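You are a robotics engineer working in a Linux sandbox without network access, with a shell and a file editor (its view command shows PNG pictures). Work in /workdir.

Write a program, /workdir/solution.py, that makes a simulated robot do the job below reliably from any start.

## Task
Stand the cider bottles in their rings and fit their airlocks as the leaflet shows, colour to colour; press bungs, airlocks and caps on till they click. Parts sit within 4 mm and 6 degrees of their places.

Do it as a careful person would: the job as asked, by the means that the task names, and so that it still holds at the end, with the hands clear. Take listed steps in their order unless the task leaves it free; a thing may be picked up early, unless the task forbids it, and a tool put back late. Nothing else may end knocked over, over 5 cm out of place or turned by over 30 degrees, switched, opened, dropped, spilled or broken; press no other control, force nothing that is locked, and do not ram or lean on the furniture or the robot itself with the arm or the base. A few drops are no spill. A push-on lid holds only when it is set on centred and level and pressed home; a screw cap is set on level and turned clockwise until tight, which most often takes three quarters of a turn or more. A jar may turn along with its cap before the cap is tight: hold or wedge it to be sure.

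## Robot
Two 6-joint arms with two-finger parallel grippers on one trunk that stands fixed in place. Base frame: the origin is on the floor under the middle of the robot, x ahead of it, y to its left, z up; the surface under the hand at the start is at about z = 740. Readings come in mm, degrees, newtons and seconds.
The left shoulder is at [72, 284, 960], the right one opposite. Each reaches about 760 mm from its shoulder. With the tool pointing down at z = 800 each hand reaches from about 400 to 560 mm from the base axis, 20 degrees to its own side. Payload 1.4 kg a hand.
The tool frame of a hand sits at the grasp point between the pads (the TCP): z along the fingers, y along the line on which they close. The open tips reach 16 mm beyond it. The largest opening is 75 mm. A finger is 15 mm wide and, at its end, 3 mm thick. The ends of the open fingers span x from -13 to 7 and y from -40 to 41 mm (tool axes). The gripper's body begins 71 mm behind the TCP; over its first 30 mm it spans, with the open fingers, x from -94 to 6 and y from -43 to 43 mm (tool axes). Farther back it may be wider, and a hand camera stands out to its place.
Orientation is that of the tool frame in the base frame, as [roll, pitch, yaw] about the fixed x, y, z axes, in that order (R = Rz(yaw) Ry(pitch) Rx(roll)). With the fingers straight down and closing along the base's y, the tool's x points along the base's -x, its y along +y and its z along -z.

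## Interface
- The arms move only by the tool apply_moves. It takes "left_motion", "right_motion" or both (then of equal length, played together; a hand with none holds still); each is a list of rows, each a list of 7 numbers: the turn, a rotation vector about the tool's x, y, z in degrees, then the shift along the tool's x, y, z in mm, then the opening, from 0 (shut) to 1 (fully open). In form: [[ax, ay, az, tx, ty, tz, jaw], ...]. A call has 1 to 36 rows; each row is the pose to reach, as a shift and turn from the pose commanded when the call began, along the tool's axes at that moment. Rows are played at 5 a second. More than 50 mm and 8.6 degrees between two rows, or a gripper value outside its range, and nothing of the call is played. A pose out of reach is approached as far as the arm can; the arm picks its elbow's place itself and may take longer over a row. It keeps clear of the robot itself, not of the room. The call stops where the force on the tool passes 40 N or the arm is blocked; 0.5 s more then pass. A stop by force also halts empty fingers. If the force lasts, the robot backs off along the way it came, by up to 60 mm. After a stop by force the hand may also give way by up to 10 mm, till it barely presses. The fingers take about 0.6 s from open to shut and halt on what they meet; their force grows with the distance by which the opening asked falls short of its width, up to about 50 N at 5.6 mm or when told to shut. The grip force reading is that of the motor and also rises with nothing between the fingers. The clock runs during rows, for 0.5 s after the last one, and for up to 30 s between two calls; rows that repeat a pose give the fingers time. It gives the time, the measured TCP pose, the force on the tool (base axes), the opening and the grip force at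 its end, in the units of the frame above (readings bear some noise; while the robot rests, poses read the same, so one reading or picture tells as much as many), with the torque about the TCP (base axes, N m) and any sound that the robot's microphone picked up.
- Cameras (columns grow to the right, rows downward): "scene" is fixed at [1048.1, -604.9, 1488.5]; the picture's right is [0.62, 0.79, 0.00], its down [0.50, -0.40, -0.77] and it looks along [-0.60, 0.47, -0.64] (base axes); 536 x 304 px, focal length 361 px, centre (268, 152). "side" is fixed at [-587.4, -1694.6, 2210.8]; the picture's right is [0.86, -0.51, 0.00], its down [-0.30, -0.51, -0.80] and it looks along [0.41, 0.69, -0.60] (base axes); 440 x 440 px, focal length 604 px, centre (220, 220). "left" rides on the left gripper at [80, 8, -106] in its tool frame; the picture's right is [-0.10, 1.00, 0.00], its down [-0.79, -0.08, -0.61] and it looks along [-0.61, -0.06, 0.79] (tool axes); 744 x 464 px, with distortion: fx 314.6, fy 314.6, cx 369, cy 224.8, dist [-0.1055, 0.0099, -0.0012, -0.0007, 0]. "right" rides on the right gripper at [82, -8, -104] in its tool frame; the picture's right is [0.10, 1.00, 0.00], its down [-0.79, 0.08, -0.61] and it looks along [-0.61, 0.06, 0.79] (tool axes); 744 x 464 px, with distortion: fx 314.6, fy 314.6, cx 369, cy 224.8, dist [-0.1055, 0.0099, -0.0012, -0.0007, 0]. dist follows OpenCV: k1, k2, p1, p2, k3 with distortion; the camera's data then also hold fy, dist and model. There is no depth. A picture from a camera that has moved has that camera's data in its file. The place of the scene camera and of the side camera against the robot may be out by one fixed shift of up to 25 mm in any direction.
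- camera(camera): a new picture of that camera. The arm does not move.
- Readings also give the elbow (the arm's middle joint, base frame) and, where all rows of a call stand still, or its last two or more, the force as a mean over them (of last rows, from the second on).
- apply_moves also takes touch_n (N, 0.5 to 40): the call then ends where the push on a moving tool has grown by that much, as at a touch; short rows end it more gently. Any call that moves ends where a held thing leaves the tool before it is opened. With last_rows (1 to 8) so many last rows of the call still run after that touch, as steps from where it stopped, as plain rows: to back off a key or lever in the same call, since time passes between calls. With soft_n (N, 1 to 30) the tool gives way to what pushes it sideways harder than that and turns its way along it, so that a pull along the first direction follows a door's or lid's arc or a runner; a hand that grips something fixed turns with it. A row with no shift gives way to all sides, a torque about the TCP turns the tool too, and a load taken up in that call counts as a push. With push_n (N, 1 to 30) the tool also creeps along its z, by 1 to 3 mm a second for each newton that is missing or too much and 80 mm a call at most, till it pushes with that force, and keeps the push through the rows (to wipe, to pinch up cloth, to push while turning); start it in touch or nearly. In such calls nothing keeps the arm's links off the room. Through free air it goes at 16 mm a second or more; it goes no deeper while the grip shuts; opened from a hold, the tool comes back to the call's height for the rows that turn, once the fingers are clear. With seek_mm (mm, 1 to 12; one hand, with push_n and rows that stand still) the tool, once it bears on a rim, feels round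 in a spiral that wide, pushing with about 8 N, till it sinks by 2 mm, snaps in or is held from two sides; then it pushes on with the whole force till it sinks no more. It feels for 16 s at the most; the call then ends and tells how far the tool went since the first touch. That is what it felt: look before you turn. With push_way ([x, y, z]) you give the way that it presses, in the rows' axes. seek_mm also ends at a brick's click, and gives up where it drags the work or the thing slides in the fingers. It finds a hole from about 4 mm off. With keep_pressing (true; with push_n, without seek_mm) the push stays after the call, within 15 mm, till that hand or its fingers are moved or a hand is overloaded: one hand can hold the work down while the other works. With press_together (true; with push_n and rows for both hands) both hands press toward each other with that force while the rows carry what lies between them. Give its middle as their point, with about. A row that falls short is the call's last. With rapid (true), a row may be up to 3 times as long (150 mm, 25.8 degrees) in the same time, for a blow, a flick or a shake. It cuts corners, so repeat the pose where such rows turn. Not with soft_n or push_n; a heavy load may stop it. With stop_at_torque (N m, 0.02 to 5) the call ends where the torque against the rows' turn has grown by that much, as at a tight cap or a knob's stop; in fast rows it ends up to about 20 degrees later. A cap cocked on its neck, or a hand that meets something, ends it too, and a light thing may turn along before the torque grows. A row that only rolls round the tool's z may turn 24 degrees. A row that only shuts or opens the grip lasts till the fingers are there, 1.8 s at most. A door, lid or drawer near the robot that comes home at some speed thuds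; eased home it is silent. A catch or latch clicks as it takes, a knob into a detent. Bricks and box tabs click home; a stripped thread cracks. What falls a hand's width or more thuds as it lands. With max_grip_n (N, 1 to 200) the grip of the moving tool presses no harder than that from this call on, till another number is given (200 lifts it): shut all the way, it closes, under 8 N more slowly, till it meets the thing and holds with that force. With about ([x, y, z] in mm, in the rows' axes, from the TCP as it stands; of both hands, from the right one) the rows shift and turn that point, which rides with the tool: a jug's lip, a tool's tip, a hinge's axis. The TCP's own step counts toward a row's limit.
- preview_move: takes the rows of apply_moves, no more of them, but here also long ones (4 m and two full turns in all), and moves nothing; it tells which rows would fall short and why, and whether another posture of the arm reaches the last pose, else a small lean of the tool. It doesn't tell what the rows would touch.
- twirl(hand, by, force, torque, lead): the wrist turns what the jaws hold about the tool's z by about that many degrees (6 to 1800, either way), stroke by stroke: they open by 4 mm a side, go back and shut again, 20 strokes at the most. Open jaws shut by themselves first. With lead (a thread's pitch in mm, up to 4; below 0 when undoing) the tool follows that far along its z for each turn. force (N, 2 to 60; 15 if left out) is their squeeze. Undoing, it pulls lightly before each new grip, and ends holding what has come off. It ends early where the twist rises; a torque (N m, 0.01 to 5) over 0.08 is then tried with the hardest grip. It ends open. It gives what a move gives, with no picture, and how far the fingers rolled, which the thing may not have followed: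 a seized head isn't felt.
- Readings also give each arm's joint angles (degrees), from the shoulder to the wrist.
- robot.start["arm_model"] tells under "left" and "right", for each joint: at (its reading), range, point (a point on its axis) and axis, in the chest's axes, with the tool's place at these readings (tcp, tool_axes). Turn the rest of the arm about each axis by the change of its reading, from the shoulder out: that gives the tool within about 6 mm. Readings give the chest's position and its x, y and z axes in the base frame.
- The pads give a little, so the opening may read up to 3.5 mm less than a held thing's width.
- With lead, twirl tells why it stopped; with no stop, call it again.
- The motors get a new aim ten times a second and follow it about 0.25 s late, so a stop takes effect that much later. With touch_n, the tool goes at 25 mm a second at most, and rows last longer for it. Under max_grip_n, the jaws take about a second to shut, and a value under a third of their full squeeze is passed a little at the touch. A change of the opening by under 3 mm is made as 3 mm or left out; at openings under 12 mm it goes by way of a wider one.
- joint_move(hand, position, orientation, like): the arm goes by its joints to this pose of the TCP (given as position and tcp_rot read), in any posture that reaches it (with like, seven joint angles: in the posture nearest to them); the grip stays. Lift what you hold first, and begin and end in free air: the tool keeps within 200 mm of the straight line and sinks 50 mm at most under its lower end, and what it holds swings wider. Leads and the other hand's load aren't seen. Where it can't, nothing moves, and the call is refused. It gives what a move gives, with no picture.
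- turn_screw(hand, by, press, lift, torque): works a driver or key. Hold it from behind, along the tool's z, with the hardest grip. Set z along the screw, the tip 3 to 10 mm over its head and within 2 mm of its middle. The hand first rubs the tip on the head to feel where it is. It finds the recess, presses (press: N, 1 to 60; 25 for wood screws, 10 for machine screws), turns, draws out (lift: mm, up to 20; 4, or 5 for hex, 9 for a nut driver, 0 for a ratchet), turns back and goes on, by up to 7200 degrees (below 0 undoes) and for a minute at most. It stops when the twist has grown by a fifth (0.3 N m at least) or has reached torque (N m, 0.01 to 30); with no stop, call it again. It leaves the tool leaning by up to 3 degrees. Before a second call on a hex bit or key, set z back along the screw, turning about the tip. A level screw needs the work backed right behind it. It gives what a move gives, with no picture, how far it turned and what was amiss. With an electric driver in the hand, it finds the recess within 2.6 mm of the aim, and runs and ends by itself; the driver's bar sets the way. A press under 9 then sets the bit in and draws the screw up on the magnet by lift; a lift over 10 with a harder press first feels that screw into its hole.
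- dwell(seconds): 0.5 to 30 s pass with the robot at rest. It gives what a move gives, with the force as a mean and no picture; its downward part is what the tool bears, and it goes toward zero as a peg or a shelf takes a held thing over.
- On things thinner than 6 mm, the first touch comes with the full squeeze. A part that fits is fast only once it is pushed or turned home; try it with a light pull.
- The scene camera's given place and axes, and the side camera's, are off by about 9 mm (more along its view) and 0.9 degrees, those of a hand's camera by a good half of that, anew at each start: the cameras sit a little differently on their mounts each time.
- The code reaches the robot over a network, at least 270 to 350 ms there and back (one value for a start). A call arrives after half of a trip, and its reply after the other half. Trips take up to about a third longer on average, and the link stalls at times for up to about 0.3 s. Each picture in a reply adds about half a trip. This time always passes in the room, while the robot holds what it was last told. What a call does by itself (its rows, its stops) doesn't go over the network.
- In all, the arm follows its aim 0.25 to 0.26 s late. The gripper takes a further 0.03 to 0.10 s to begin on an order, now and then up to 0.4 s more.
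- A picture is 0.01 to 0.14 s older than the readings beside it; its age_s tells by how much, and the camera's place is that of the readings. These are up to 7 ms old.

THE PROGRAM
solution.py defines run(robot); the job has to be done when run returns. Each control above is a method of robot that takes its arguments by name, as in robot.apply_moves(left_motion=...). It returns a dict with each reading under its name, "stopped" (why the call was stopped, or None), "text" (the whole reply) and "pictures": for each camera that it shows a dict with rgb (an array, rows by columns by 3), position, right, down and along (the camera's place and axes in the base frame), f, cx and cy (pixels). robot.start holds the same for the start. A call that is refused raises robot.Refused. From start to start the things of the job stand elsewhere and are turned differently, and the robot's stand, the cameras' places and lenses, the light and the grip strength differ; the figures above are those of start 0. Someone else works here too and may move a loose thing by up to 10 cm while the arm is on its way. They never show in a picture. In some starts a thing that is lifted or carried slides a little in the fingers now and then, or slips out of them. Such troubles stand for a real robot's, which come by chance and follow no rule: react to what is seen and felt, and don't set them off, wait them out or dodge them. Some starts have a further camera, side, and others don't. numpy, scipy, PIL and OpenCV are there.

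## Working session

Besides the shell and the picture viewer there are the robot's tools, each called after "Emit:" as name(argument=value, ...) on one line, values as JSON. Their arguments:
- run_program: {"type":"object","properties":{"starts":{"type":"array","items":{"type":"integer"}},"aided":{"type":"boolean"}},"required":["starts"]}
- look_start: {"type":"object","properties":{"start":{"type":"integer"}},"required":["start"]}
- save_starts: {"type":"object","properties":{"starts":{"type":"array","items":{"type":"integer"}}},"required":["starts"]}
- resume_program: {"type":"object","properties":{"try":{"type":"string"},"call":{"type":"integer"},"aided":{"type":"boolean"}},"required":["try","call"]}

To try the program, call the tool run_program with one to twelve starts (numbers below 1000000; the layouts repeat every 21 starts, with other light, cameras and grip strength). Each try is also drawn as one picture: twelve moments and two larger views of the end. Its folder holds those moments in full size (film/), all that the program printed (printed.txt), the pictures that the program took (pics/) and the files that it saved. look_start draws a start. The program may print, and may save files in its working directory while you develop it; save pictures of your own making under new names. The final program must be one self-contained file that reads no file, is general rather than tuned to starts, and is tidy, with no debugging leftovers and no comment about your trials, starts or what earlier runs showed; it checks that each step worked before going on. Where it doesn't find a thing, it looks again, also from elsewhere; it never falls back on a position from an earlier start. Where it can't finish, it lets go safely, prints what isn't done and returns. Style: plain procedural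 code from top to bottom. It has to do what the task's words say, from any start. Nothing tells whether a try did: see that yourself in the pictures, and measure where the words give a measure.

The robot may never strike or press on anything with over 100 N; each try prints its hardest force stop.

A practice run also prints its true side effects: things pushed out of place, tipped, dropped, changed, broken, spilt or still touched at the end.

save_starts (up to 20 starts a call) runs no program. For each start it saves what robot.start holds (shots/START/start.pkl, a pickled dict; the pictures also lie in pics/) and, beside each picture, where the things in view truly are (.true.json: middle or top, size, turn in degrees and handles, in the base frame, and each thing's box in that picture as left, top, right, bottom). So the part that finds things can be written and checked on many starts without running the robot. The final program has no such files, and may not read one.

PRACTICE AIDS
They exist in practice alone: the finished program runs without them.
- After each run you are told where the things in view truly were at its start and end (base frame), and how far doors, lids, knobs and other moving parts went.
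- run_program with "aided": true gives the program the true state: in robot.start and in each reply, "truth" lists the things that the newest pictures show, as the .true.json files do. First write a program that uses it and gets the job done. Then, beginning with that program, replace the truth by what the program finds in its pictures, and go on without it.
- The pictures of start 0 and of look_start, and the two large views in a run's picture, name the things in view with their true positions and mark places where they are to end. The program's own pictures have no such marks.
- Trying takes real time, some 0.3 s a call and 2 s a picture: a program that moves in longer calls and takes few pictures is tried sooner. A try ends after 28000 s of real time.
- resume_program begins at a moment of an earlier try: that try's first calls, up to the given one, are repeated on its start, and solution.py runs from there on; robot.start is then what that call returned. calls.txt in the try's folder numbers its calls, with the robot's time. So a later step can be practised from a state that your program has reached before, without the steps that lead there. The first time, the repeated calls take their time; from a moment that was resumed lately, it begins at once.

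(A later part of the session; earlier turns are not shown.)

```bash
cd /workdir && cat src/2_see.py
```

```text
# ---------------------------------------------------------------- the filter

def new_world(robot):
    """Set up both arms and all things of the job, none of them found yet."""
    world.robot, world.clicks, world.leaflet, world.table = robot, 0, None, None
    world.arms = [Record(name=name, base=np.array([60, side * 300, 960.0]), side=side, slot=k * ERRORS,
                         errors=ERROR_MEAN.copy(), last_q=None, trim=np.zeros(6), jaw=1.0, load=None, burden=0.0,
                         parked=False)
                  for k, (name, side) in enumerate((("left", 1), ("right", -1)))]
    names = [(kind, colour) for kind in ("ring", "bottle", "bung", "cap", "airlock") for colour in COLOURS]
    names += [("rack", "yellow")] + [("float", "white")] * 3
    world.things = [Record(kind=kind, colour=colour, slot=2 * ERRORS + 6 * k, pose=None, holder=None, squash=0.0,
                           stack=[kind], seat=None, fitted=False, failures=0, laid_ready=False, seen=None,
                           last_seen=None, lost=False, ends_known=True, safe_at=0 * X, nudge=0.0)
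                    for k, (kind, colour) in enumerate(names)]
    world.cov = np.zeros((2 * ERRORS + 6 * len(names),) * 2)
    take_readings(robot.start)
    for arm in world.arms:
        root = np.eye(ERRORS)
        root[FOOT, OFFSET][:3] = -jacobian(arm, HOME, forward(arm, HOME)[0])[:3]
        own = slice(arm.slot, arm.slot + ERRORS)
        world.cov[own, own] = root * ERROR_SIGMA ** 2 @ root.T
        arm.command = read_joints(arm)
        arm.mount = compose(invert(arm.reading), given_pose(robot.start["pictures"][arm.name]))


def the(kind, colour):
    return next(t for t in world.things if t.kind == kind and t.colour == colour)


def slots(thing):
    return slice(thing.slot, thing.slot + 6)


def assume(thing, pose, sigma, holder=None):
    """Forget what was known of a thing's pose and start from this one."""
    thing.pose, thing.holder = pose, holder
    world.cov[slots(thing), :] = world.cov[:, slots(thing)] = 0
    loosen(thing, sigma)


def loosen(thing, sigma):
    """Allow that a thing has shifted and turned: about the TCP if held, about its middle if it lies."""
    root = np.eye(6)
    if thing.holder or not is_standing(thing.pose):
        root[:3, 3:] = np.radians(np.cross(np.eye(3), thing.pose[0] - (0 if thing.holder else middle_of(thing))).T)
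    world.cov[slots(thing), slots(thing)] += root * np.square(sigma, dtype=float) @ root.T


def let_play(arm, q):
    """Joint play is forgotten as the joints travel."""
    if arm.last_q is not None:
        keep = np.exp(-np.abs(q - arm.last_q).max() / 25 - 0.1)
        play = np.arange(ERRORS)[PLAY] + arm.slot
        arm.errors[PLAY] *= keep
        world.cov[play, :] *= keep
        world.cov[:, play] *= keep
        world.cov[play, play] += (1 - keep ** 2) * ERROR_SIGMA[PLAY] ** 2
    arm.last_q = q


def sensitivity(view, thing, pose):
    """How the thing's pose against the camera, and the edge bias, depend on the filter's state."""
    A = np.zeros((11, len(world.cov)))
    own = A[:, view.arm.slot:view.arm.slot + ERRORS]
    R = view.tool[1]
    own[:3, MOUNT] = np.hstack([-R, -np.radians(np.cross(R.T, pose[0] - view.camera[0]).T)])
    own[3:6, MOUNT] = np.hstack([0 * R, -R])
    own[6, BIAS] = 1
    if thing.holder:
        A[:6, slots(thing)] = np.kron(np.eye(2), R)
    else:
        own[:6, OFFSET] = own[:6, PLAY] = -jacobian(view.arm, view.q, pose[0])
        own[:6, SAG] = own[:6, OFFSET] * weight_torques(view.arm, view.q)
        own[:6, FOOT] = -np.eye(6)
        own[:3, FOOT][:, 3:] = -np.radians(np.cross(np.eye(3), pose[0] - view.arm.base).T)
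        A[:6, slots(thing)] = np.eye(6)
    return A


def correct(step):
    for arm in world.arms:
        arm.errors += step[arm.slot:arm.slot + ERRORS]
    for thing in world.things:
        if thing.pose:
            thing.pose = moved(thing.pose, step[slots(thing)])


def moved(pose, twist):
    return pose[0] + twist[:3], turn(twist[3:6]) @ pose[1]


def absorb(view, match):
    """Take a match into the filter."""
    gain = world.cov @ match.A.T
    correct(gain @ match.pull)
    world.cov -= gain @ match.weight @ gain.T
    world.cov = (world.cov + world.cov.T) / 2
    place_camera(view)


# ---------------------------------------------------------------- pictures

FAR = 60000  # the distance noted at pixels that show no known thing


def take_readings(reply):
    for arm in world.arms:
        roll, pitch, yaw = reply[arm.name + "_tcp_rot"]
        arm.reading = np.array(reply[arm.name + "_position"], float), turn(Z * yaw) @ turn(Y * pitch) @ turn(X * roll)
        arm.width = reply[arm.name + "_gripper_width"]


def read_joints(arm):
    return inverse(arm, *arm.reading)


def given_pose(picture):
    u, _, vt = np.linalg.svd(np.array([picture["right"], picture["down"], picture["along"]], float).T)
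    return np.array(picture["position"], float), u @ vt


def packed(field):
    """A field of values from -1 to 1 as bytes."""
    return np.clip(128.5 + 128 * field, 0, 255).astype(np.uint8)


def unpacked(values):
    return values.astype(np.float32) / 128 - 1


def make_view(arm, picture):
    """A picture with its camera and its colour fields; the camera's given place renews the arm's reading."""
    arm.reading = compose(given_pose(picture), invert(arm.mount))
    rgb = cv2.GaussianBlur(picture["rgb"].astype(np.float32), (0, 0), 0.6)
    view = Record(arm=arm, lens=dict(picture, rgb=None), rgb=np.rint(rgb).astype(np.uint8), q=read_joints(arm),
                  width=arm.width)
    r, g, b = cv2.split(cv2.GaussianBlur(rgb, (0, 0), 0.6))
    scale = np.maximum(np.maximum(r, g), b) + 20
    tints = {"red": r - g - 1.2 * np.maximum(g - b, 0), "green": g - np.maximum(r, b),
             "blue": b - np.maximum(r, 0.5 * (r + g)), "yellow": g - b - np.maximum(r - g, 0)}
    view.tints = {colour: packed(tint / scale - np.median((tint / scale)[:200:4, ::4]))
                  for colour, tint in tints.items()}
    view.tints["dark"] = packed(1 - np.log(scale) / 3)
    place_camera(view)
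    return view


def place_camera(view):
    view.tool = true_pose(view.arm, view.q)
    view.camera = compose(view.tool, moved(view.arm.mount, view.arm.errors[MOUNT]))


def project(view, points):
    local = (points - view.camera[0]) @ view.camera[1]
    depth = np.maximum(local[..., 2], 1)
    x, y = local[..., 0] / depth, local[..., 1] / depth
    k1, k2, p1, p2, k3 = view.lens["dist"]
    r2 = np.minimum(x * x + y * y, 4)
    gain = 1 + r2 * (k1 + r2 * (k2 + r2 * k3))
    u = x * gain + 2 * p1 * x * y + p2 * (r2 + 2 * x * x)
    v = y * gain + 2 * p2 * x * y + p1 * (r2 + 2 * y * y)
    return np.stack([view.lens["f"] * u + view.lens["cx"], view.lens["fy"] * v + view.lens["cy"]], -1)


def cast(view, pixels, height):
    """The points at this height that these pixels show."""
    lens = view.lens
    K = np.array([[lens["f"], 0, lens["cx"]], [0, lens["fy"], lens["cy"]], [0, 0, 1]])
    flat = cv2.undistortPoints(np.reshape(pixels, (-1, 1, 2)).astype(float), K, np.array(lens["dist"], float))[:, 0]
    rays = np.c_[flat, np.ones(len(flat))] @ view.camera[1].T
    return view.camera[0] + rays * ((height - view.camera[0][2]) / np.minimum(rays[:, 2:], -1e-3))


def sample(image, pixels):
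    grid = pixels.reshape(len(pixels), -1, 2).astype(np.float32)
    values = cv2.remap(image, grid, None, cv2.INTER_LINEAR, borderMode=cv2.BORDER_REPLICATE)
    return values.reshape(pixels.shape[:-1] + image.shape[2:]).astype(np.float32)


def lookup(mask, pixels):
    u, v = np.rint(pixels).astype(int).T
    return mask[np.clip(v, 0, mask.shape[0] - 1), np.clip(u, 0, mask.shape[1] - 1)]


def in_front(view, points):
    return ((points - view.camera[0]) @ view.camera[1][:, 2]).min() > 10


def rim(view, points):
    """Points every few pixels round a convex piece's silhouette, and the way the silhouette runs."""
    local = (points - view.camera[0]) @ view.camera[1]
    flat = (local[:, :2] / np.maximum(local[:, 2:], 10) * view.lens["f"]).astype(np.float32)
    corners = cv2.convexHull(flat, returnPoints=False).ravel()
    corners = np.r_[corners, corners[0]]
    lengths = norm(np.diff(flat[corners], axis=0)) + 1e-6
    marks = np.r_[0, np.cumsum(lengths)]
    at = np.linspace(0, marks[-1], int(np.clip(marks[-1] / 3, 12, 90)), endpoint=False) + 1e-7
    k = np.searchsorted(marks, at) - 1
    runs = np.diff(points[corners], axis=0)[k]
    return points[corners][k] + runs * ((at - marks[k]) / lengths[k])[:, None], unit(runs)


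def paint(mask, view, points, value):
    cv2.fillPoly(mask, [np.clip(project(view, points) * 8, -3e4, 3e4).astype(np.int32)], value, shift=3)


def pose_in(view, thing):
    return compose(view.tool, thing.pose) if thing.holder else thing.pose


def pieces_of(thing, pose):
    """The convex pieces of a thing and of what is fitted to it; a held one is squashed between the jaws."""
    parts = [(kind, SEAT[kind] if k else 0) for k, kind in enumerate(thing.stack) if k == 0 or kind != "float"]
    R = pose[1] @ (np.eye(3) - thing.squash * np.outer(*thing.pose[1][[1, 1]])) if thing.holder else pose[1]
    return [(pose[0] + (points + Z * height) @ R.T, coloured)
            for kind, height in parts for points, coloured in PIECES[kind]]


def paint_thing(mask, view, thing):
    for points, _ in pieces_of(thing, pose_in(view, thing)):
        paint(mask, view, rim(view, points)[0], 1)


def mark_hidden(view):
    """Note what the palm hides, what the whole hand hides, and the foremost thing and colour at each pixel."""
    mask = np.ones(view.rgb.shape[:2], np.uint8)
    mask[1:-1, 1:-1] = 0
    grow = np.ones((9, 9), np.uint8)
    paint(mask, view, rim(view, view.tool[0] + PALM @ view.tool[1].T)[0], 1)
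    view.behind_palm = cv2.dilate(mask, grow)
    for side in (1, -1):
        paint(mask, view, rim(view, view.tool[0] + finger(FINGER_BODY, view.width, side) @ view.tool[1].T)[0], 1)
    if view.arm.load:
        paint_thing(mask, view, view.arm.load)
    view.behind_hand = cv2.dilate(mask, grow)
    view.nearest, view.owner, view.hue = np.full(mask.shape, FAR, np.uint16), np.zeros_like(mask), np.zeros_like(mask)
    pieces = [(FAR if thing.kind == "ring" else norm(points.mean(0) - view.camera[0]), points, coloured, thing)
              for thing in world.things if thing.pose and not thing.holder
              for points, coloured in pieces_of(thing, thing.pose)]
    for distance, points, coloured, thing in sorted(pieces, key=lambda piece: -piece[0]):
        if in_front(view, points):
            points = rim(view, points)[0]
            paint(view.nearest, view, points, distance)
            paint(view.owner, view, points, thing.slot)
            paint(view.hue, view, points, coloured * HUES.index(thing.colour))
    for thing in world.things:
        if thing.pose and thing.kind in ("ring", "rack") and view.camera[0][2] < TABLE + 250:
            mark_top(view, thing)


def mark_top(view, thing):
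    """Note how far off the top of a low, wide thing is at each pixel: it hides what lies beyond."""
    points = pieces_of(thing, thing.pose)[-1][0]
    top = points[points[:, 2] > points[:, 2].max() - 5]
    top = np.linspace(top, np.roll(top, 1, 0), 12).reshape(-1, 3) if thing.kind == "rack" else top
    top = top[(top - view.camera[0]) @ view.camera[1][:, 2] > 10]
    if len(top) > 3:
        region = np.zeros_like(view.owner)
        paint(region, view, rim(view, top)[0], 1)
        rows, columns = np.nonzero(cv2.dilate(region, np.ones((5, 5)))[::2, ::2])
        if len(rows):
            depth = np.full(region[::2, ::2].shape, FAR, np.float32)
            depth[rows, columns] = norm(cast(view, 2 * np.c_[columns, rows], top[:, 2].mean()) - view.camera[0])
            depth = cv2.resize(depth, region.shape[::-1], interpolation=cv2.INTER_NEAREST) + 4
            front = depth < view.nearest
            view.nearest[front], view.owner[front] = depth[front], thing.slot


def normals_at(view, points, runs):
    pixels = project(view, points)
    tangents = unit(project(view, points + 0.05 * runs) - pixels)
    return pixels, np.c_[tangents[:, 1], -tangents[:, 0]]


def outline(view, thing, pose, glare=False):
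    """The visible border of a thing's colour: points, pixels, outward normals, share in view, and a mask."""
    if thing.kind == "fingers":
        at = np.r_[np.linspace(0.2, 0.9, 8), 1.4, 1.6, 2.5, 2.5, np.linspace(3.15, 3.85, 8), np.linspace(4.2, 4.8, 6)]
        k = at.astype(int)
        runs = np.diff(FINGER_EDGE, axis=0)[k]
        edge = FINGER_EDGE[k] + runs * (at - k)[:, None]
        points = pose[0] + np.vstack([finger(edge, view.width, side) for side in (1, -1)]) @ pose[1].T
        runs = np.vstack([runs, runs * [-1, 1, -1]]) @ pose[1].T
        return Record(points=points, share=1.0, **dict(zip(("pixels", "normals"), normals_at(view, points, runs))))
    pieces = sorted(pieces_of(thing, pose), key=lambda piece: -norm(piece[0].mean(0) - view.camera[0]))
    if glare:
        pieces.append((pieces_of(thing, pose)[-1][0][-36:], False))
    ids, rims = np.zeros(view.rgb.shape[:2], np.uint8), []
    for k, (points, coloured) in enumerate(pieces, 1):
        points, runs = rim(view, points)
        paint(ids, view, points, k)
        rims.append((points, runs, np.full(len(points), k)))
    points, runs, own = map(np.concatenate, zip(*rims))
    pixels, normals = normals_at(view, points, runs)
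    coloured = np.array([False] + [piece[1] for piece in pieces])
    inside, outside = lookup(ids, pixels - 1.5 * normals), lookup(ids, pixels + 2 * normals)
    border = (inside == own) & (outside < own) & (coloured[own] != coloured[outside])
    shown = border & (lookup(view.behind_palm if thing.holder else view.behind_hand, pixels) == 0)
    covered = lookup(view.nearest, pixels) < norm(points - view.camera[0]) + 3
    shown &= ~covered | (lookup(view.owner, pixels) == thing.slot)
    normals[~coloured[own]] *= -1
    beside = pixels + 2.5 * normals
    shown &= (lookup(view.hue, beside) != HUES.index(thing.colour)) | (lookup(view.owner, beside) == thing.slot)
    return Record(points=points[shown], pixels=pixels[shown], normals=normals[shown],
                  share=shown.sum() / max(border.sum(), len(own) * 0.25), ids=ids, coloured=coloured)


def contrast(view, colour, inner, outer):
    """0 to 1: how much these pairs of pixels look like the inside and the outside of a thing."""
    if colour == "white":
        a, b = sample(view.rgb, inner), sample(view.rgb, outer)
        pale = np.clip((a.min(-1) / (a.max(-1) + 1) - 0.5) * 10, 0, 1)
        return pale * np.clip((norm(a - b) / (norm(b) + 60) - 0.015) / 0.06, 0, 1)
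    a, b = (unpacked(sample(view.tints[colour], pixels)) for pixels in (inner, outer))
    step = (a - b) / (0.15 + 0.3 * np.maximum(b, 0))
    return np.clip(step * (2 if colour == "yellow" else 1), 0, 1)


def best_shift(view, colour, line, reach):
    """The shift of an outline, within so many pixels, that lays it best on edges of this colour."""
    steps = np.linspace(-reach, reach, 2 * int(min(reach / 1.5, 20) + 1) + 1)
    shifts = np.stack(np.meshgrid(steps, steps), -1).reshape(-1, 2)
    every = len(line.pixels) // 50 + 1
    pixels, normals = line.pixels[::every] + shifts[:, None], line.normals[::every] * max(2, reach / 15)
    scores = contrast(view, colour, pixels - normals, pixels + normals).mean(1) - 0.03 * norm(shifts) / reach
    return shifts[scores.argmax()], scores.max()


def edge_offsets(view, colour, line, span):
    """For each outline point, how far along its normal the edge lies, and whether there is one."""
    at = np.arange(-span - 2, span + 2.01, 0.5)
    pixels = line.pixels[:, None] + at[:, None] * line.normals[:, None]
    rgb = sample(view.rgb, pixels)
    gate = contrast(view, colour, pixels[:, :-8], pixels[:, 8:])
    strength = gate * norm(rgb[:, 2:-6] - rgb[:, 6:-2]) / (1 + (at[4:-4] / span) ** 2)
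    k, rows = strength.argmax(1), np.arange(len(rgb))
    window = rgb[rows[:, None], k[:, None] + np.arange(9)]
    slope = np.maximum((np.diff(window, axis=1) * (window[:, -1] - window[:, 0])[:, None]).sum(-1), 0) ** 2 + 1e-6
    offsets = at[k + 4] + (slope * np.arange(-1.75, 2, 0.5)).sum(1) / slope.sum(1)
    return offsets, (gate[rows, k] > 0.45) & (np.abs(offsets) < span)


def fit(view, thing, reach=None):
    """Match a thing to a picture; seen at a glancing angle, the top of a bung or cap may be white with glare."""
    match, pose = fit_outline(view, thing, reach), pose_in(view, thing)
    if thing.kind in ("bung", "cap") and not (match and match.score > 0.9):
        if 0 < pose[1][:, 2] @ unit(view.camera[0] - compose(pose, (Z * LENGTH[thing.kind], np.eye(3)))[0]) < 0.55:
            matches = filter(None, (match, fit_outline(view, thing, reach, glare=True)))
            return max(matches, key=lambda m: m.score, default=None)
    return match


def fit_outline(view, thing, reach, glare=False):
    """Fit a thing's outline to the picture, starting from and held by what the filter knows.

    The unknowns are its shift and turn, the edge bias, this outline's own shift and bias, and its squash.
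    """
    start = pose_in(view, thing)
    line = outline(view, thing, start, glare)
    if len(line.points) < 10 or line.share < 0.25:
        return None
    A = sensitivity(view, thing, start)
    scale = view.lens["f"] / norm(line.points.mean(0) - view.camera[0])
    give = 0.3 * thing.squash if thing.holder else 0
    own = np.array([0.25, 0.25, 0.2 + 0.12 * scale]) + scale * {"ring": 1.0, "rack": 0.5}.get(thing.kind, 0)
    prior = A @ world.cov @ A.T + np.diag(np.r_[np.zeros(7), own, give] ** 2)
    bias, jaws = view.arm.errors[BIAS], view.tool[1][:, 1]
    twist, pose = np.zeros(11), start
    for span in (None, 4, 2.5, 2):
        slope = np.stack([((project(view, line.points + 0.05 * axis) - line.pixels) * line.normals).sum(1) / 0.05
                          for axis in (X, Y, Z)], 1)
        ones, spokes = np.ones(len(slope)), line.points - pose[0]
        squeeze = (spokes @ jaws) * (slope @ jaws)
        J = np.c_[slope, np.radians(np.cross(spokes, slope)), ones, line.normals, ones, squeeze]
        if span is None:
            reach = reach or np.clip(3.5 * np.sqrt(np.percentile(((J @ prior) * J).sum(1), 80)), 3, 70)
            shift, quality = best_shift(view, thing.colour, line, reach)
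            if quality < 0.3:
                return None
            misses, weights = line.normals @ shift, ones / 4
        else:
            offsets, found = edge_offsets(view, thing.colour, line, span + (span == 4) * min(reach / 8, 3))
            misses = offsets - bias - J[:, 6:] @ twist[6:]
            weights = found / 0.25 * min(1, 60 / len(ones))
        target, trust = misses + J @ twist, weights
        for _ in range(4):
            info = J.T @ (J * trust[:, None])
            ease = np.linalg.inv(np.eye(11) + info @ prior)
            pull = ease @ (J.T @ (trust * target))
            misses = target - J @ prior @ pull
            trust = weights / (1 + (misses / ((span or 4) * 0.3)) ** 2)
        twist = prior @ pull
        pose = moved(start, twist)
        if span != 2:
            line = outline(view, thing, pose, glare)
            if len(line.points) < 10:
                return None
    good = found & (np.abs(misses) < 0.7 + 0.2 * scale)
    return Record(score=good.mean(), count=good.sum(), surprise=np.sqrt(max(pull @ twist, 0)), pose=pose, line=line,
                  A=A, pull=pull, weight=ease @ info)


def in_plain_view(view, thing, pose):
    """A mask of the pixels at which neither the hand nor a nearer thing would hide this thing."""
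    free = (view.behind_palm if thing.holder else view.behind_hand) == 0
    return free & ((view.nearest > norm(pose[0] - view.camera[0])) | (view.owner == thing.slot))


def looks_right(view, thing, match):
    """Whether a fitted outline is filled as this kind of thing would be."""
    if thing.colour != "white":
        floor, least, most = {"ring": (0.25, 0.15, 0.92), "bottle": (0.08, 0.55, 1)}.get(thing.kind, (0.08, 0.7, 1))
        region = match.line.coloured[match.line.ids] & in_plain_view(view, thing, match.pose)
        inside = unpacked(view.tints[thing.colour][region])
        if not len(inside) or not least <= (inside > floor).mean() <= most:
            return False
    if thing.kind == "cap" and thing.seat and match.score < 0.8 and shows_float(view, thing.seat):
        return False
    return thing.holder is not None or ends_agree(view, thing, match.pose) >= 0


def shines_white(view, thing, match):
    """Whether a fitted outline is pale all over and, where the light falls on it, whiter than the table."""
    inside = view.rgb[(match.line.ids > 0) & in_plain_view(view, thing, match.pose)].astype(float)
    if not len(inside) or np.percentile(inside.min(1) / (inside.max(1) + 1), 25) < 0.68:
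        return False
    lit = inside[inside[:, 2] >= np.percentile(inside[:, 2], 88)].mean(0)
    return lit.min() > 0.82 * lit.max() and lit[2] > min(1.12 * np.median(view.rgb[:200:4, ::4, 2]), 245)


def ends_agree(view, thing, pose):
    """1 if a picture shows a thing's ends as they would be in this pose, -1 if it shows them otherwise, else 0."""
    kind, (p, R) = thing.kind, pose
    if is_fallen_bottle(thing, pose):
        return cider_agrees(view, thing, pose)
    for end, sign in ((LENGTH[kind], 1), (0, -1)) if kind in ("bung", "cap", "float") else ():
        if sign * R[:, 2] @ unit(view.camera[0] - p - end * R[:, 2]) > 0.4:
            if kind == "bung":
                return shows_bore(view, thing, pose, end)
            if kind == "cap" and end and shows_bore(view, thing, pose, end) > 0:
                return -1
            return -sign * shows_hollow(view, thing, pose, end)
    return 0


def shows_bore(view, thing, pose, end):
    """1 if a picture shows a narrow hole in this end of a thing, -1 if it shows none, 0 if the end is hidden."""
    pixels = project(view, pose[0] + (Z * end + np.vstack([0 * X, lathe((0, 11.5 if end else 8.5))])) @ pose[1].T)
    if not lookup(in_plain_view(view, thing, pose), pixels)[0]:
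        return 0
    light = sample(view.rgb, pixels).sum(1)
    see_through = thing.kind == "bung" and unpacked(lookup(view.tints[thing.colour], pixels))[0] < 0.08
    return 1 if see_through or light[0] < 0.82 * np.median(light[1:]) else -1


def shows_hollow(view, thing, pose, end):
    """The same for an open end, by its shading: a closed end is lit evenly."""
    axis, deep = pose[1][:, 2], thing.kind == "float"
    centre = pose[0] + end * axis
    across = unit(np.cross(axis, view.camera[0] - centre))
    frame = np.array([np.cross(across, axis), across, axis])
    near_to_far = np.linspace(6, -9, 11) if deep else np.linspace(13, -13, 11)
    pixels = project(view, centre + block(near_to_far, (-4, -2, 0, 2, 4), (0,)) @ frame)
    if not lookup(in_plain_view(view, thing, pose), pixels).all():
        return 0
    light, close = sample(view.rgb, pixels).sum(1).reshape(-1, 5) + 1, norm(centre - view.camera[0]) < 330
    if deep:
        shade = np.median(light[:5].min(0) / light[6:].max(0))
        return int(shade < (0.62 if is_standing(pose) else 0.85)) - int(shade > 0.92 and close)
    shade = np.median(light.min(0) / light.max(0))
    return int(shade < 0.6) - int(shade > 0.78)


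def cider_agrees(view, bottle, pose):
    """The same for a lying bottle: the cider shows further beyond the label at its foot than at its shoulder."""
    p, axis = pose[0], pose[1][:, 2]
    sight = unit(p + 55 * axis - view.camera[0])
    frame = np.array([unit(np.cross(axis, sight)), -sight, axis])
    pixels = [project(view, p + block((-24, -20, 20, 24), (0,), heights) @ frame)
              for heights in ((5, 8, 11), (105, 102, 99))]
    if abs(sight @ axis) > 0.3 or not lookup(in_plain_view(view, bottle, pose), np.vstack(pixels)).all():
        return 0
    red, _, blue = sample(view.rgb, np.array(pixels)).T
    foot, shoulder = np.median((red - blue) / (red + 20), axis=0)
    return -1 if shoulder > foot + 0.1 or foot < 0.3 else int(foot > shoulder + 0.1)


def calibrate_on_fingers(arm, views):
    """Find where the camera sits on the hand from the outline of the open fingers."""
    picture = dict(views[-1].lens, rgb=sum(view.rgb / np.float32(len(views)) for view in views))
    view = make_view(Record(**vars(arm)), picture)
    view.width = np.mean([view.width for view in views])
    fingers = Record(kind="fingers", colour="dark", pose=(0 * X, np.eye(3)), holder=arm, squash=0.0,
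                     slot=len(world.cov) - 6)
    for _ in range(2):
        match = fit(view, fingers, 45)
        if match:
            absorb(view, match)
```

```bash
cd /workdir && cat src/3_find.py
```

```text
# ---------------------------------------------------------------- finding things

# For each kind: the height of the middle of its colour, and the least area of it (mm2) worth a try.
PATCH = {"ring": (15, 1500), "bottle": (50, 900), "bung": (18, 450), "cap": (10, 550), "airlock": (17, 600),
         "float": (30, 150), "rack": (25, 4000)}
LIKELY, PLAIN, SURE = 0.2, 0.35, 0.8  # support for a pose: from a glimpse, from a plain view, from several


def in_workspace(kind, point):
    """Whether a thing of the job may be at this point: within reach, near the others, and before the leaflet."""
    if world.table is not None and norm((world.table - point)[:, :2]).min() > (280 if kind == "bottle" else 170):
        return False
    if world.leaflet:
        (centre, R), half = world.leaflet
        depth, across, _ = (point - centre) @ R
        if depth > -half[0] and abs(across) < half[1] * 1.3:
            return False
    reach = min(norm((point - arm.base)[:2]) for arm in world.arms)
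    return reach < 790 and (point[0] > 130 or abs(point[1]) > 450)


def paleness(view):
    """How much bluer than its surroundings each pixel is: white things stand out from wood."""
    if "white" not in view.tints:
        blue = view.rgb[..., 2]
        view.tints["white"] = packed(blue / (cv2.medianBlur(blue.copy(), 61) + 8.0) - 1)
    return unpacked(view.tints["white"])


def seeds(view, thing, explained):
    """Middles of the patches of a thing's colour that no known thing explains."""
    tint = paleness(view) if thing.colour == "white" else unpacked(view.tints[thing.colour])
    faintest = {"white": 0.04, "yellow": 0.085}.get(thing.colour, 0.17)
    mask = (tint > faintest) & (explained == 0) & (view.behind_hand == 0)
    mask = cv2.morphologyEx(mask.astype(np.uint8), cv2.MORPH_OPEN, np.ones((2, 2) if thing.kind == "ring" else (3, 3)))
    height, area = PATCH[thing.kind]
    height += TRAY if thing.kind == "ring" else TABLE
    found = []
    for contour in cv2.findContours(mask, cv2.RETR_EXTERNAL, cv2.CHAIN_APPROX_NONE)[0]:
        if len(contour) < 12:
            continue
        corner = contour[:, 0].min(0) - 1
        patch = np.zeros(contour[:, 0].max(0)[::-1] - corner[::-1] + 2, np.uint8)
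        cv2.fillPoly(patch, [contour - corner], 1)
        middle = np.argwhere(patch).mean(0)[::-1] + corner
        centre = cast(view, middle, height)[0]
        scale = view.lens["f"] / norm(centre - view.camera[0])
        size = patch.sum() / scale ** 2
        smallest = area * (0.25 if thing.kind in ("bung", "cap") else 0.7)
        if size < smallest or (thing.colour == "white" and size > 4000) or not in_workspace(thing.kind, centre):
            continue
        found.append(centre)
        if size > 3 * area and thing.kind in ("bung", "cap", "airlock", "float"):
            depth = cv2.distanceTransform(patch, cv2.DIST_L2, 3)
            for _ in range(4):
                _, deepest, _, at = cv2.minMaxLoc(depth)
                point = cast(view, at + corner, height)[0]
                if deepest > 0.4 * RADIUS[thing.kind] * scale and norm(point - centre) > 14:
                    found.append(point)
                cv2.circle(depth, at, int(28 * scale), 0, -1)
    return found


def resting_spread(kind):
    """How exactly a thing rests in its usual way: shifts (mm) and turns (degrees); airlocks may lie on other parts."""
    return {"rack": [200, 200, 0.5, 0.2, 0.2, 30], "airlock": [200, 200, 3, 6, 6, 30]}.get(
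        kind, [200, 200, 0.4, 0.3, 0.3, 0])


def resting_poses(thing, seed, eye):
    """Poses, with their spread, in which a thing seen here may rest; once work has begun it may have fallen."""
    kind, ground = thing.kind, np.r_[seed[:2], TRAY if thing.kind == "ring" else TABLE]
    begun, leans = world.table is not None, [0] * (kind != "airlock")
    if kind == "rack":
        return [(resting(kind, ground, yaw, 0), resting_spread(kind)) for yaw in range(0, 180, 12)]
    leans += [180] * (begun and kind in UPSIDE_DOWN)
    poses = [(resting(kind, ground, 0, lean), resting_spread("cap")) for lean in leans]
    for lean in FALLEN.get(kind, ()) if begun or kind == "airlock" else ():
        low = ground + (seed - eye) * [1, 1, 0] * (TABLE + RADIUS[kind] - seed[2]) / (seed - eye)[2]
        off_centre = {"airlock": 11, "bottle": -17}.get(kind, 0)
        spread = resting_spread(kind) if kind == "airlock" else [200, 200, 0.8, 2.5, 2.5, 30]
        poses += [(resting(kind, low + level(yaw) * off_centre, yaw, lean), spread) for yaw in range(0, 360, 24)]
    return poses


def is_clear(thing, pose):
    """No other loose thing is known to be at this very place."""
    return all(other is thing or not other.pose or other.holder or other.kind == "ring"
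               or norm(middle_of(other) - middle_of(thing, pose)) > (32 if other.kind == "bottle" else 16)
               for other in world.things)


def middle_of(thing, pose=None):
    p, R = pose or thing.pose
    return p + R[:, 2] * LENGTH.get(thing.kind, 30) / 2


def on_axis(thing, height):
    return thing.pose[0] + thing.pose[1][:, 2] * height


def is_fallen_bottle(thing, pose):
    return thing.kind == "bottle" and not is_standing(pose)


def remember():
    return world.cov.copy(), [arm.errors.copy() for arm in world.arms], [thing.pose for thing in world.things]


def restore(memory):
    world.cov = memory[0].copy()
    for arm, errors in zip(world.arms, memory[1]):
        arm.errors = errors.copy()
    for thing, pose in zip(world.things, memory[2]):
        thing.pose = pose


def candidates(view, thing, near=None):
    """Poses in which a thing would explain an unexplained patch of its colour, the best first."""
    def may_be_at(point):
        return in_workspace(thing.kind, point) and (near is None or norm((point - near)[:2]) < 150)

    explained = np.zeros_like(view.behind_hand)
    for other in world.things:
        if other.pose and other is not thing and not other.holder:
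            paint_thing(explained, view, other)
    tries, found, memory = [], [], remember()
    for seed in seeds(view, thing, cv2.dilate(explained, np.ones((3, 3)))):
        if may_be_at(seed):
            reach = 20 * view.lens["f"] / norm(seed - view.camera[0])
            lines = [(outline(view, thing, pose), pose, sigma)
                     for pose, sigma in resting_poses(thing, seed, view.camera[0])]
            ranked = [(best_shift(view, thing.colour, line, reach)[1], pose, sigma, reach)
                      for line, pose, sigma in lines if line.share > 0.35 and len(line.points) >= 10]
            tries += sorted(ranked, key=lambda t: -t[0])[:5]
    for _, pose, sigma, reach in sorted(tries, key=lambda t: -t[0])[:10]:
        assume(thing, pose, sigma)
        match = fit(view, thing, reach)
        if (match and match.score > 0.65 and match.line.share > 0.35 and match.surprise < 4
                and may_be_at(middle_of(thing, match.pose)) and is_clear(thing, match.pose)
                and looks_right(view, thing, match) and (thing.colour != "white" or shines_white(view, thing, match))):
            found.append((match, pose, sigma))
        restore(memory)
    return sorted(found, key=lambda f: -f[0].score * f[0].line.share - 0.05 * f[1][1][2, 2])


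def track(view, thing, least=0.5):
    """Match a known thing where it is expected; the farther off a match lies, the better it has to be."""
    match = fit(view, thing)
    if (match and match.score > least and match.count >= 10 and match.surprise < min(4.5, 10 * match.score - 2.5)
            and (thing.holder or len(thing.stack) > 1 or looks_right(view, thing, match))):
        absorb(view, match)
        return match


def study(view, least=0.5):
    """Update all things that a picture shows, and note their matches."""
    let_play(view.arm, view.q)
    place_camera(view)
    mark_hidden(view)
    for thing in world.things:
        thing.seen = track(view, thing, least) if thing.pose and thing.holder in (None, view.arm) else None


def support(thing, views):
    """How strongly these pictures speak for the thing's pose (above 0) or against it."""
    total = 0.0
    for view in views:
        place_camera(view)
        share = outline(view, thing, thing.pose).share
        if share > 0.3:
            match = track(view, thing)
            total += share * ((match.score ** 2 if match else 0) - 0.3)
    return total


def locate(thing, views, near=None, least=LIKELY):
    """Find a thing afresh: of all poses that some picture suggests, take the one that most pictures bear out."""
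    thing.pose = thing.holder = None
    for view in views:
        place_camera(view)
        mark_hidden(view)
    memory, tried, best = remember(), [], (least, None, None)
    for view in views:
        place_camera(view)
        for match, pose, sigma in candidates(view, thing, near):
            if all(norm(match.pose[0] - p) > 5 for p in tried):
                tried.append(match.pose[0])
                assume(thing, pose, sigma)
                absorb(view, match)
                total = match.line.share * (match.score ** 2 - 0.3)
                total += support(thing, [other for other in views if other is not view])
                best = max(best, (total * (1 + 0.1 * pose[1][2, 2]), remember(), match), key=lambda b: b[0])
                restore(memory)
                place_camera(view)
        if best[0] > 4:
            break
    restore(best[1] or memory)
    thing.ends_known = True
    if best[2] and world.table is not None and (thing.kind == "float" or is_fallen_bottle(thing, thing.pose)):
        thing.ends_known = any(track(view, thing) and ends_agree(view, thing, thing.pose) > 0 for view in views)
        if not thing.ends_known and thing.pose[1][2, 2] < -0.75:  # in doubt, a float that stands is the right way up
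            thing.pose = swung(thing.pose, middle_of(thing), 180 * Y)
    return best[2]


def locate_missing(views, least):
    for thing in world.things:
        if not thing.pose:
            locate(thing, views, least=least)


def refit(view, thing, poses, sigma, least, allowed=lambda pose: True):
    """Fit a thing from each of these poses and keep the best match, if its score is good enough."""
    memory, best = remember(), (least, None, None)
    for pose in poses:
        assume(thing, pose, sigma, thing.holder)
        match = fit(view, thing)
        if (match and match.score > best[0] and match.surprise < 4 and allowed(match.pose)
                and looks_right(view, thing, match)):
            absorb(view, match)
            best = match.score, remember(), match
        restore(memory)
        place_camera(view)
    restore(best[1] or memory)
    place_camera(view)
    return best[2]


def swung(pose, pivot, lean):
    """A pose turned by this rotation vector about a point."""
    return pivot + turn(lean) @ (pose[0] - pivot), turn(lean) @ pose[1]


def find_askew(view, thing):
    """Find a part that has come to sit askew on its seat, where it reaches hardly lower than when it is home."""
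    pivot, floor = on_axis(thing, min(LENGTH[thing.kind] / 2, 13)), on_axis(thing.seat, SEAT[thing.kind])[2] - 6
    leans = [0 * X, *(22 * level(np.arange(0, 360, 60.0)))]
    return refit(view, thing, [moved(swung(thing.pose, pivot, lean), np.r_[4 * Z, 0 * X]) for lean in leans],
                 [5, 5, 4, 10, 10, 0], 0.7, lambda pose: pose[0][2] + lowest(thing.kind, pose[1]) > floor)


def find_slid(view, thing):
    """Find a held part that has slid or swung in the fingers."""
    def facing(pose):
        return np.sign(pose[1][:, 2] @ (view.camera[0] - middle_of(thing, pose)))

    # A squat part has the same outline from above and from below: take it that the same end faces the camera.
    end, squat = facing(pose_in(view, thing)), thing.kind in ("bung", "cap")
    poses = [moved(swung(thing.pose, HOLD[thing.kind][1] * Z, Y * lean), np.r_[thing.pose[1][:, 2] * slide, 0 * X])
             for lean, slide in ((0, 0), (-15, 0), (15, 0), (-30, 0), (30, 0), (0, -9), (0, 9))]
    return refit(view, thing, poses, [4, 1, 4, 3, 8, 3], thing.seen.score + 0.12 if thing.seen else 0.6,
                 lambda pose: not squat or facing(pose) == end)


def find_better(view, thing):
    """Find a pose of a loose part that suits the picture clearly better than its present match."""
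    memory, ends_known = remember(), thing.ends_known
    match = locate(thing, [view], middle_of(thing))
    if match and match.score > thing.seen.score + 0.12:
        return match
    restore(memory)
    thing.ends_known = ends_known
    place_camera(view)
    mark_hidden(view)
    return None


def shows_float(view, bottle):
    """Whether the white top of a float shows in a stack's cup."""
    top = on_axis(bottle, SEAT["float"] + LENGTH["float"])
    away = unit((top - view.camera[0]) * [1, 1, 0])
    rgb = sample(view.rgb, project(view, top + 4 * away + lathe((0, 2), (0, 4))))
    return (rgb.min(1) / (rgb.max(1) + 1) > 0.72).mean() > 0.5


def find_leaflet(views):
    """The standing leaflet as a leaning box (pose, half sizes), from its bottom edge; None if no picture shows it."""
    edges = []
    for view in views:
        place_camera(view)
        pale = (paleness(view) > 0.07) & (view.behind_hand == 0) & (view.owner == 0)
        pale = cv2.morphologyEx(pale.astype(np.uint8), cv2.MORPH_OPEN, np.ones((2, 2)))
        for contour in cv2.findContours(pale, cv2.RETR_EXTERNAL, cv2.CHAIN_APPROX_SIMPLE)[0]:
            corners = cast(view, cv2.approxPolyDP(cv2.convexHull(contour), 4, True), TABLE)
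            for a, b in zip(corners, np.roll(corners, 1, 0)):
                middle, back = (a + b) / 2, unit(np.cross(Z, b - a))
                back *= np.sign(back @ middle)
                faces_robot = back @ unit(middle * [1, 1, 0]) > 0.8 and 550 < norm(middle[:2]) < 950
                if 150 < norm(a - b) < 460 and faces_robot and ((corners - middle) @ back).max() > 100:
                    edges.append((a, b, back))
    if not edges:
        return None
    ends = np.array([edge[:2] for edge in edges])
    on_line = [np.abs((ends - a) @ back).max(1) < 10 for a, _, back in edges]
    best = int(np.argmax([norm(ends[on, 0] - ends[on, 1]).sum() for on in on_line]))
    R = turn(Z * heading(edges[best][2])) @ turn(Y * 18)
    across = (ends[on_line[best]] - edges[best][0]) @ R[:, 1]
    centre = edges[best][0] + R @ [50, (across.min() + across.max()) / 2, 140]
    return (centre, R), np.array([50, max(np.ptp(across) / 2, 210), 160])


def sketch(views, memory):
    """Place bungs and caps by their plainest outlines; gives how well all pictures then agree, and that state."""
    restore(memory)
    plain = [thing for thing in world.things if thing.kind in ("bung", "cap")]
    for view in views:
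        study(view, 0.8)
        for thing in plain:
            for match, pose, sigma in [] if thing.pose else candidates(view, thing)[:1]:
                if match.score > 0.85 and match.line.share > 0.9:
                    assume(thing, pose, sigma)
                    absorb(view, match)
    return sum(support(thing, views) for thing in plain if thing.pose), remember()


def map_table(views):
    """Calibrate both arms on their survey pictures and find all things in them."""
    for arm in world.arms:
        calibrate_on_fingers(arm, [view for view in views if view.arm is arm])
    memory, blank = remember(), world.cov.copy()
    restore(max((sketch(order, memory) for order in (views, views[::-1])), key=lambda result: result[0])[1])
    for thing in world.things:
        if thing.pose is None or support(thing, views) < 1:
            locate(thing, views, least=SURE)
    world.cov = blank
    for thing in world.things:
        if thing.pose:
            assume(thing, thing.pose, np.minimum(resting_spread(thing.kind), 4))
    for view in views:
        study(view)
    world.leaflet = find_leaflet(views)
```

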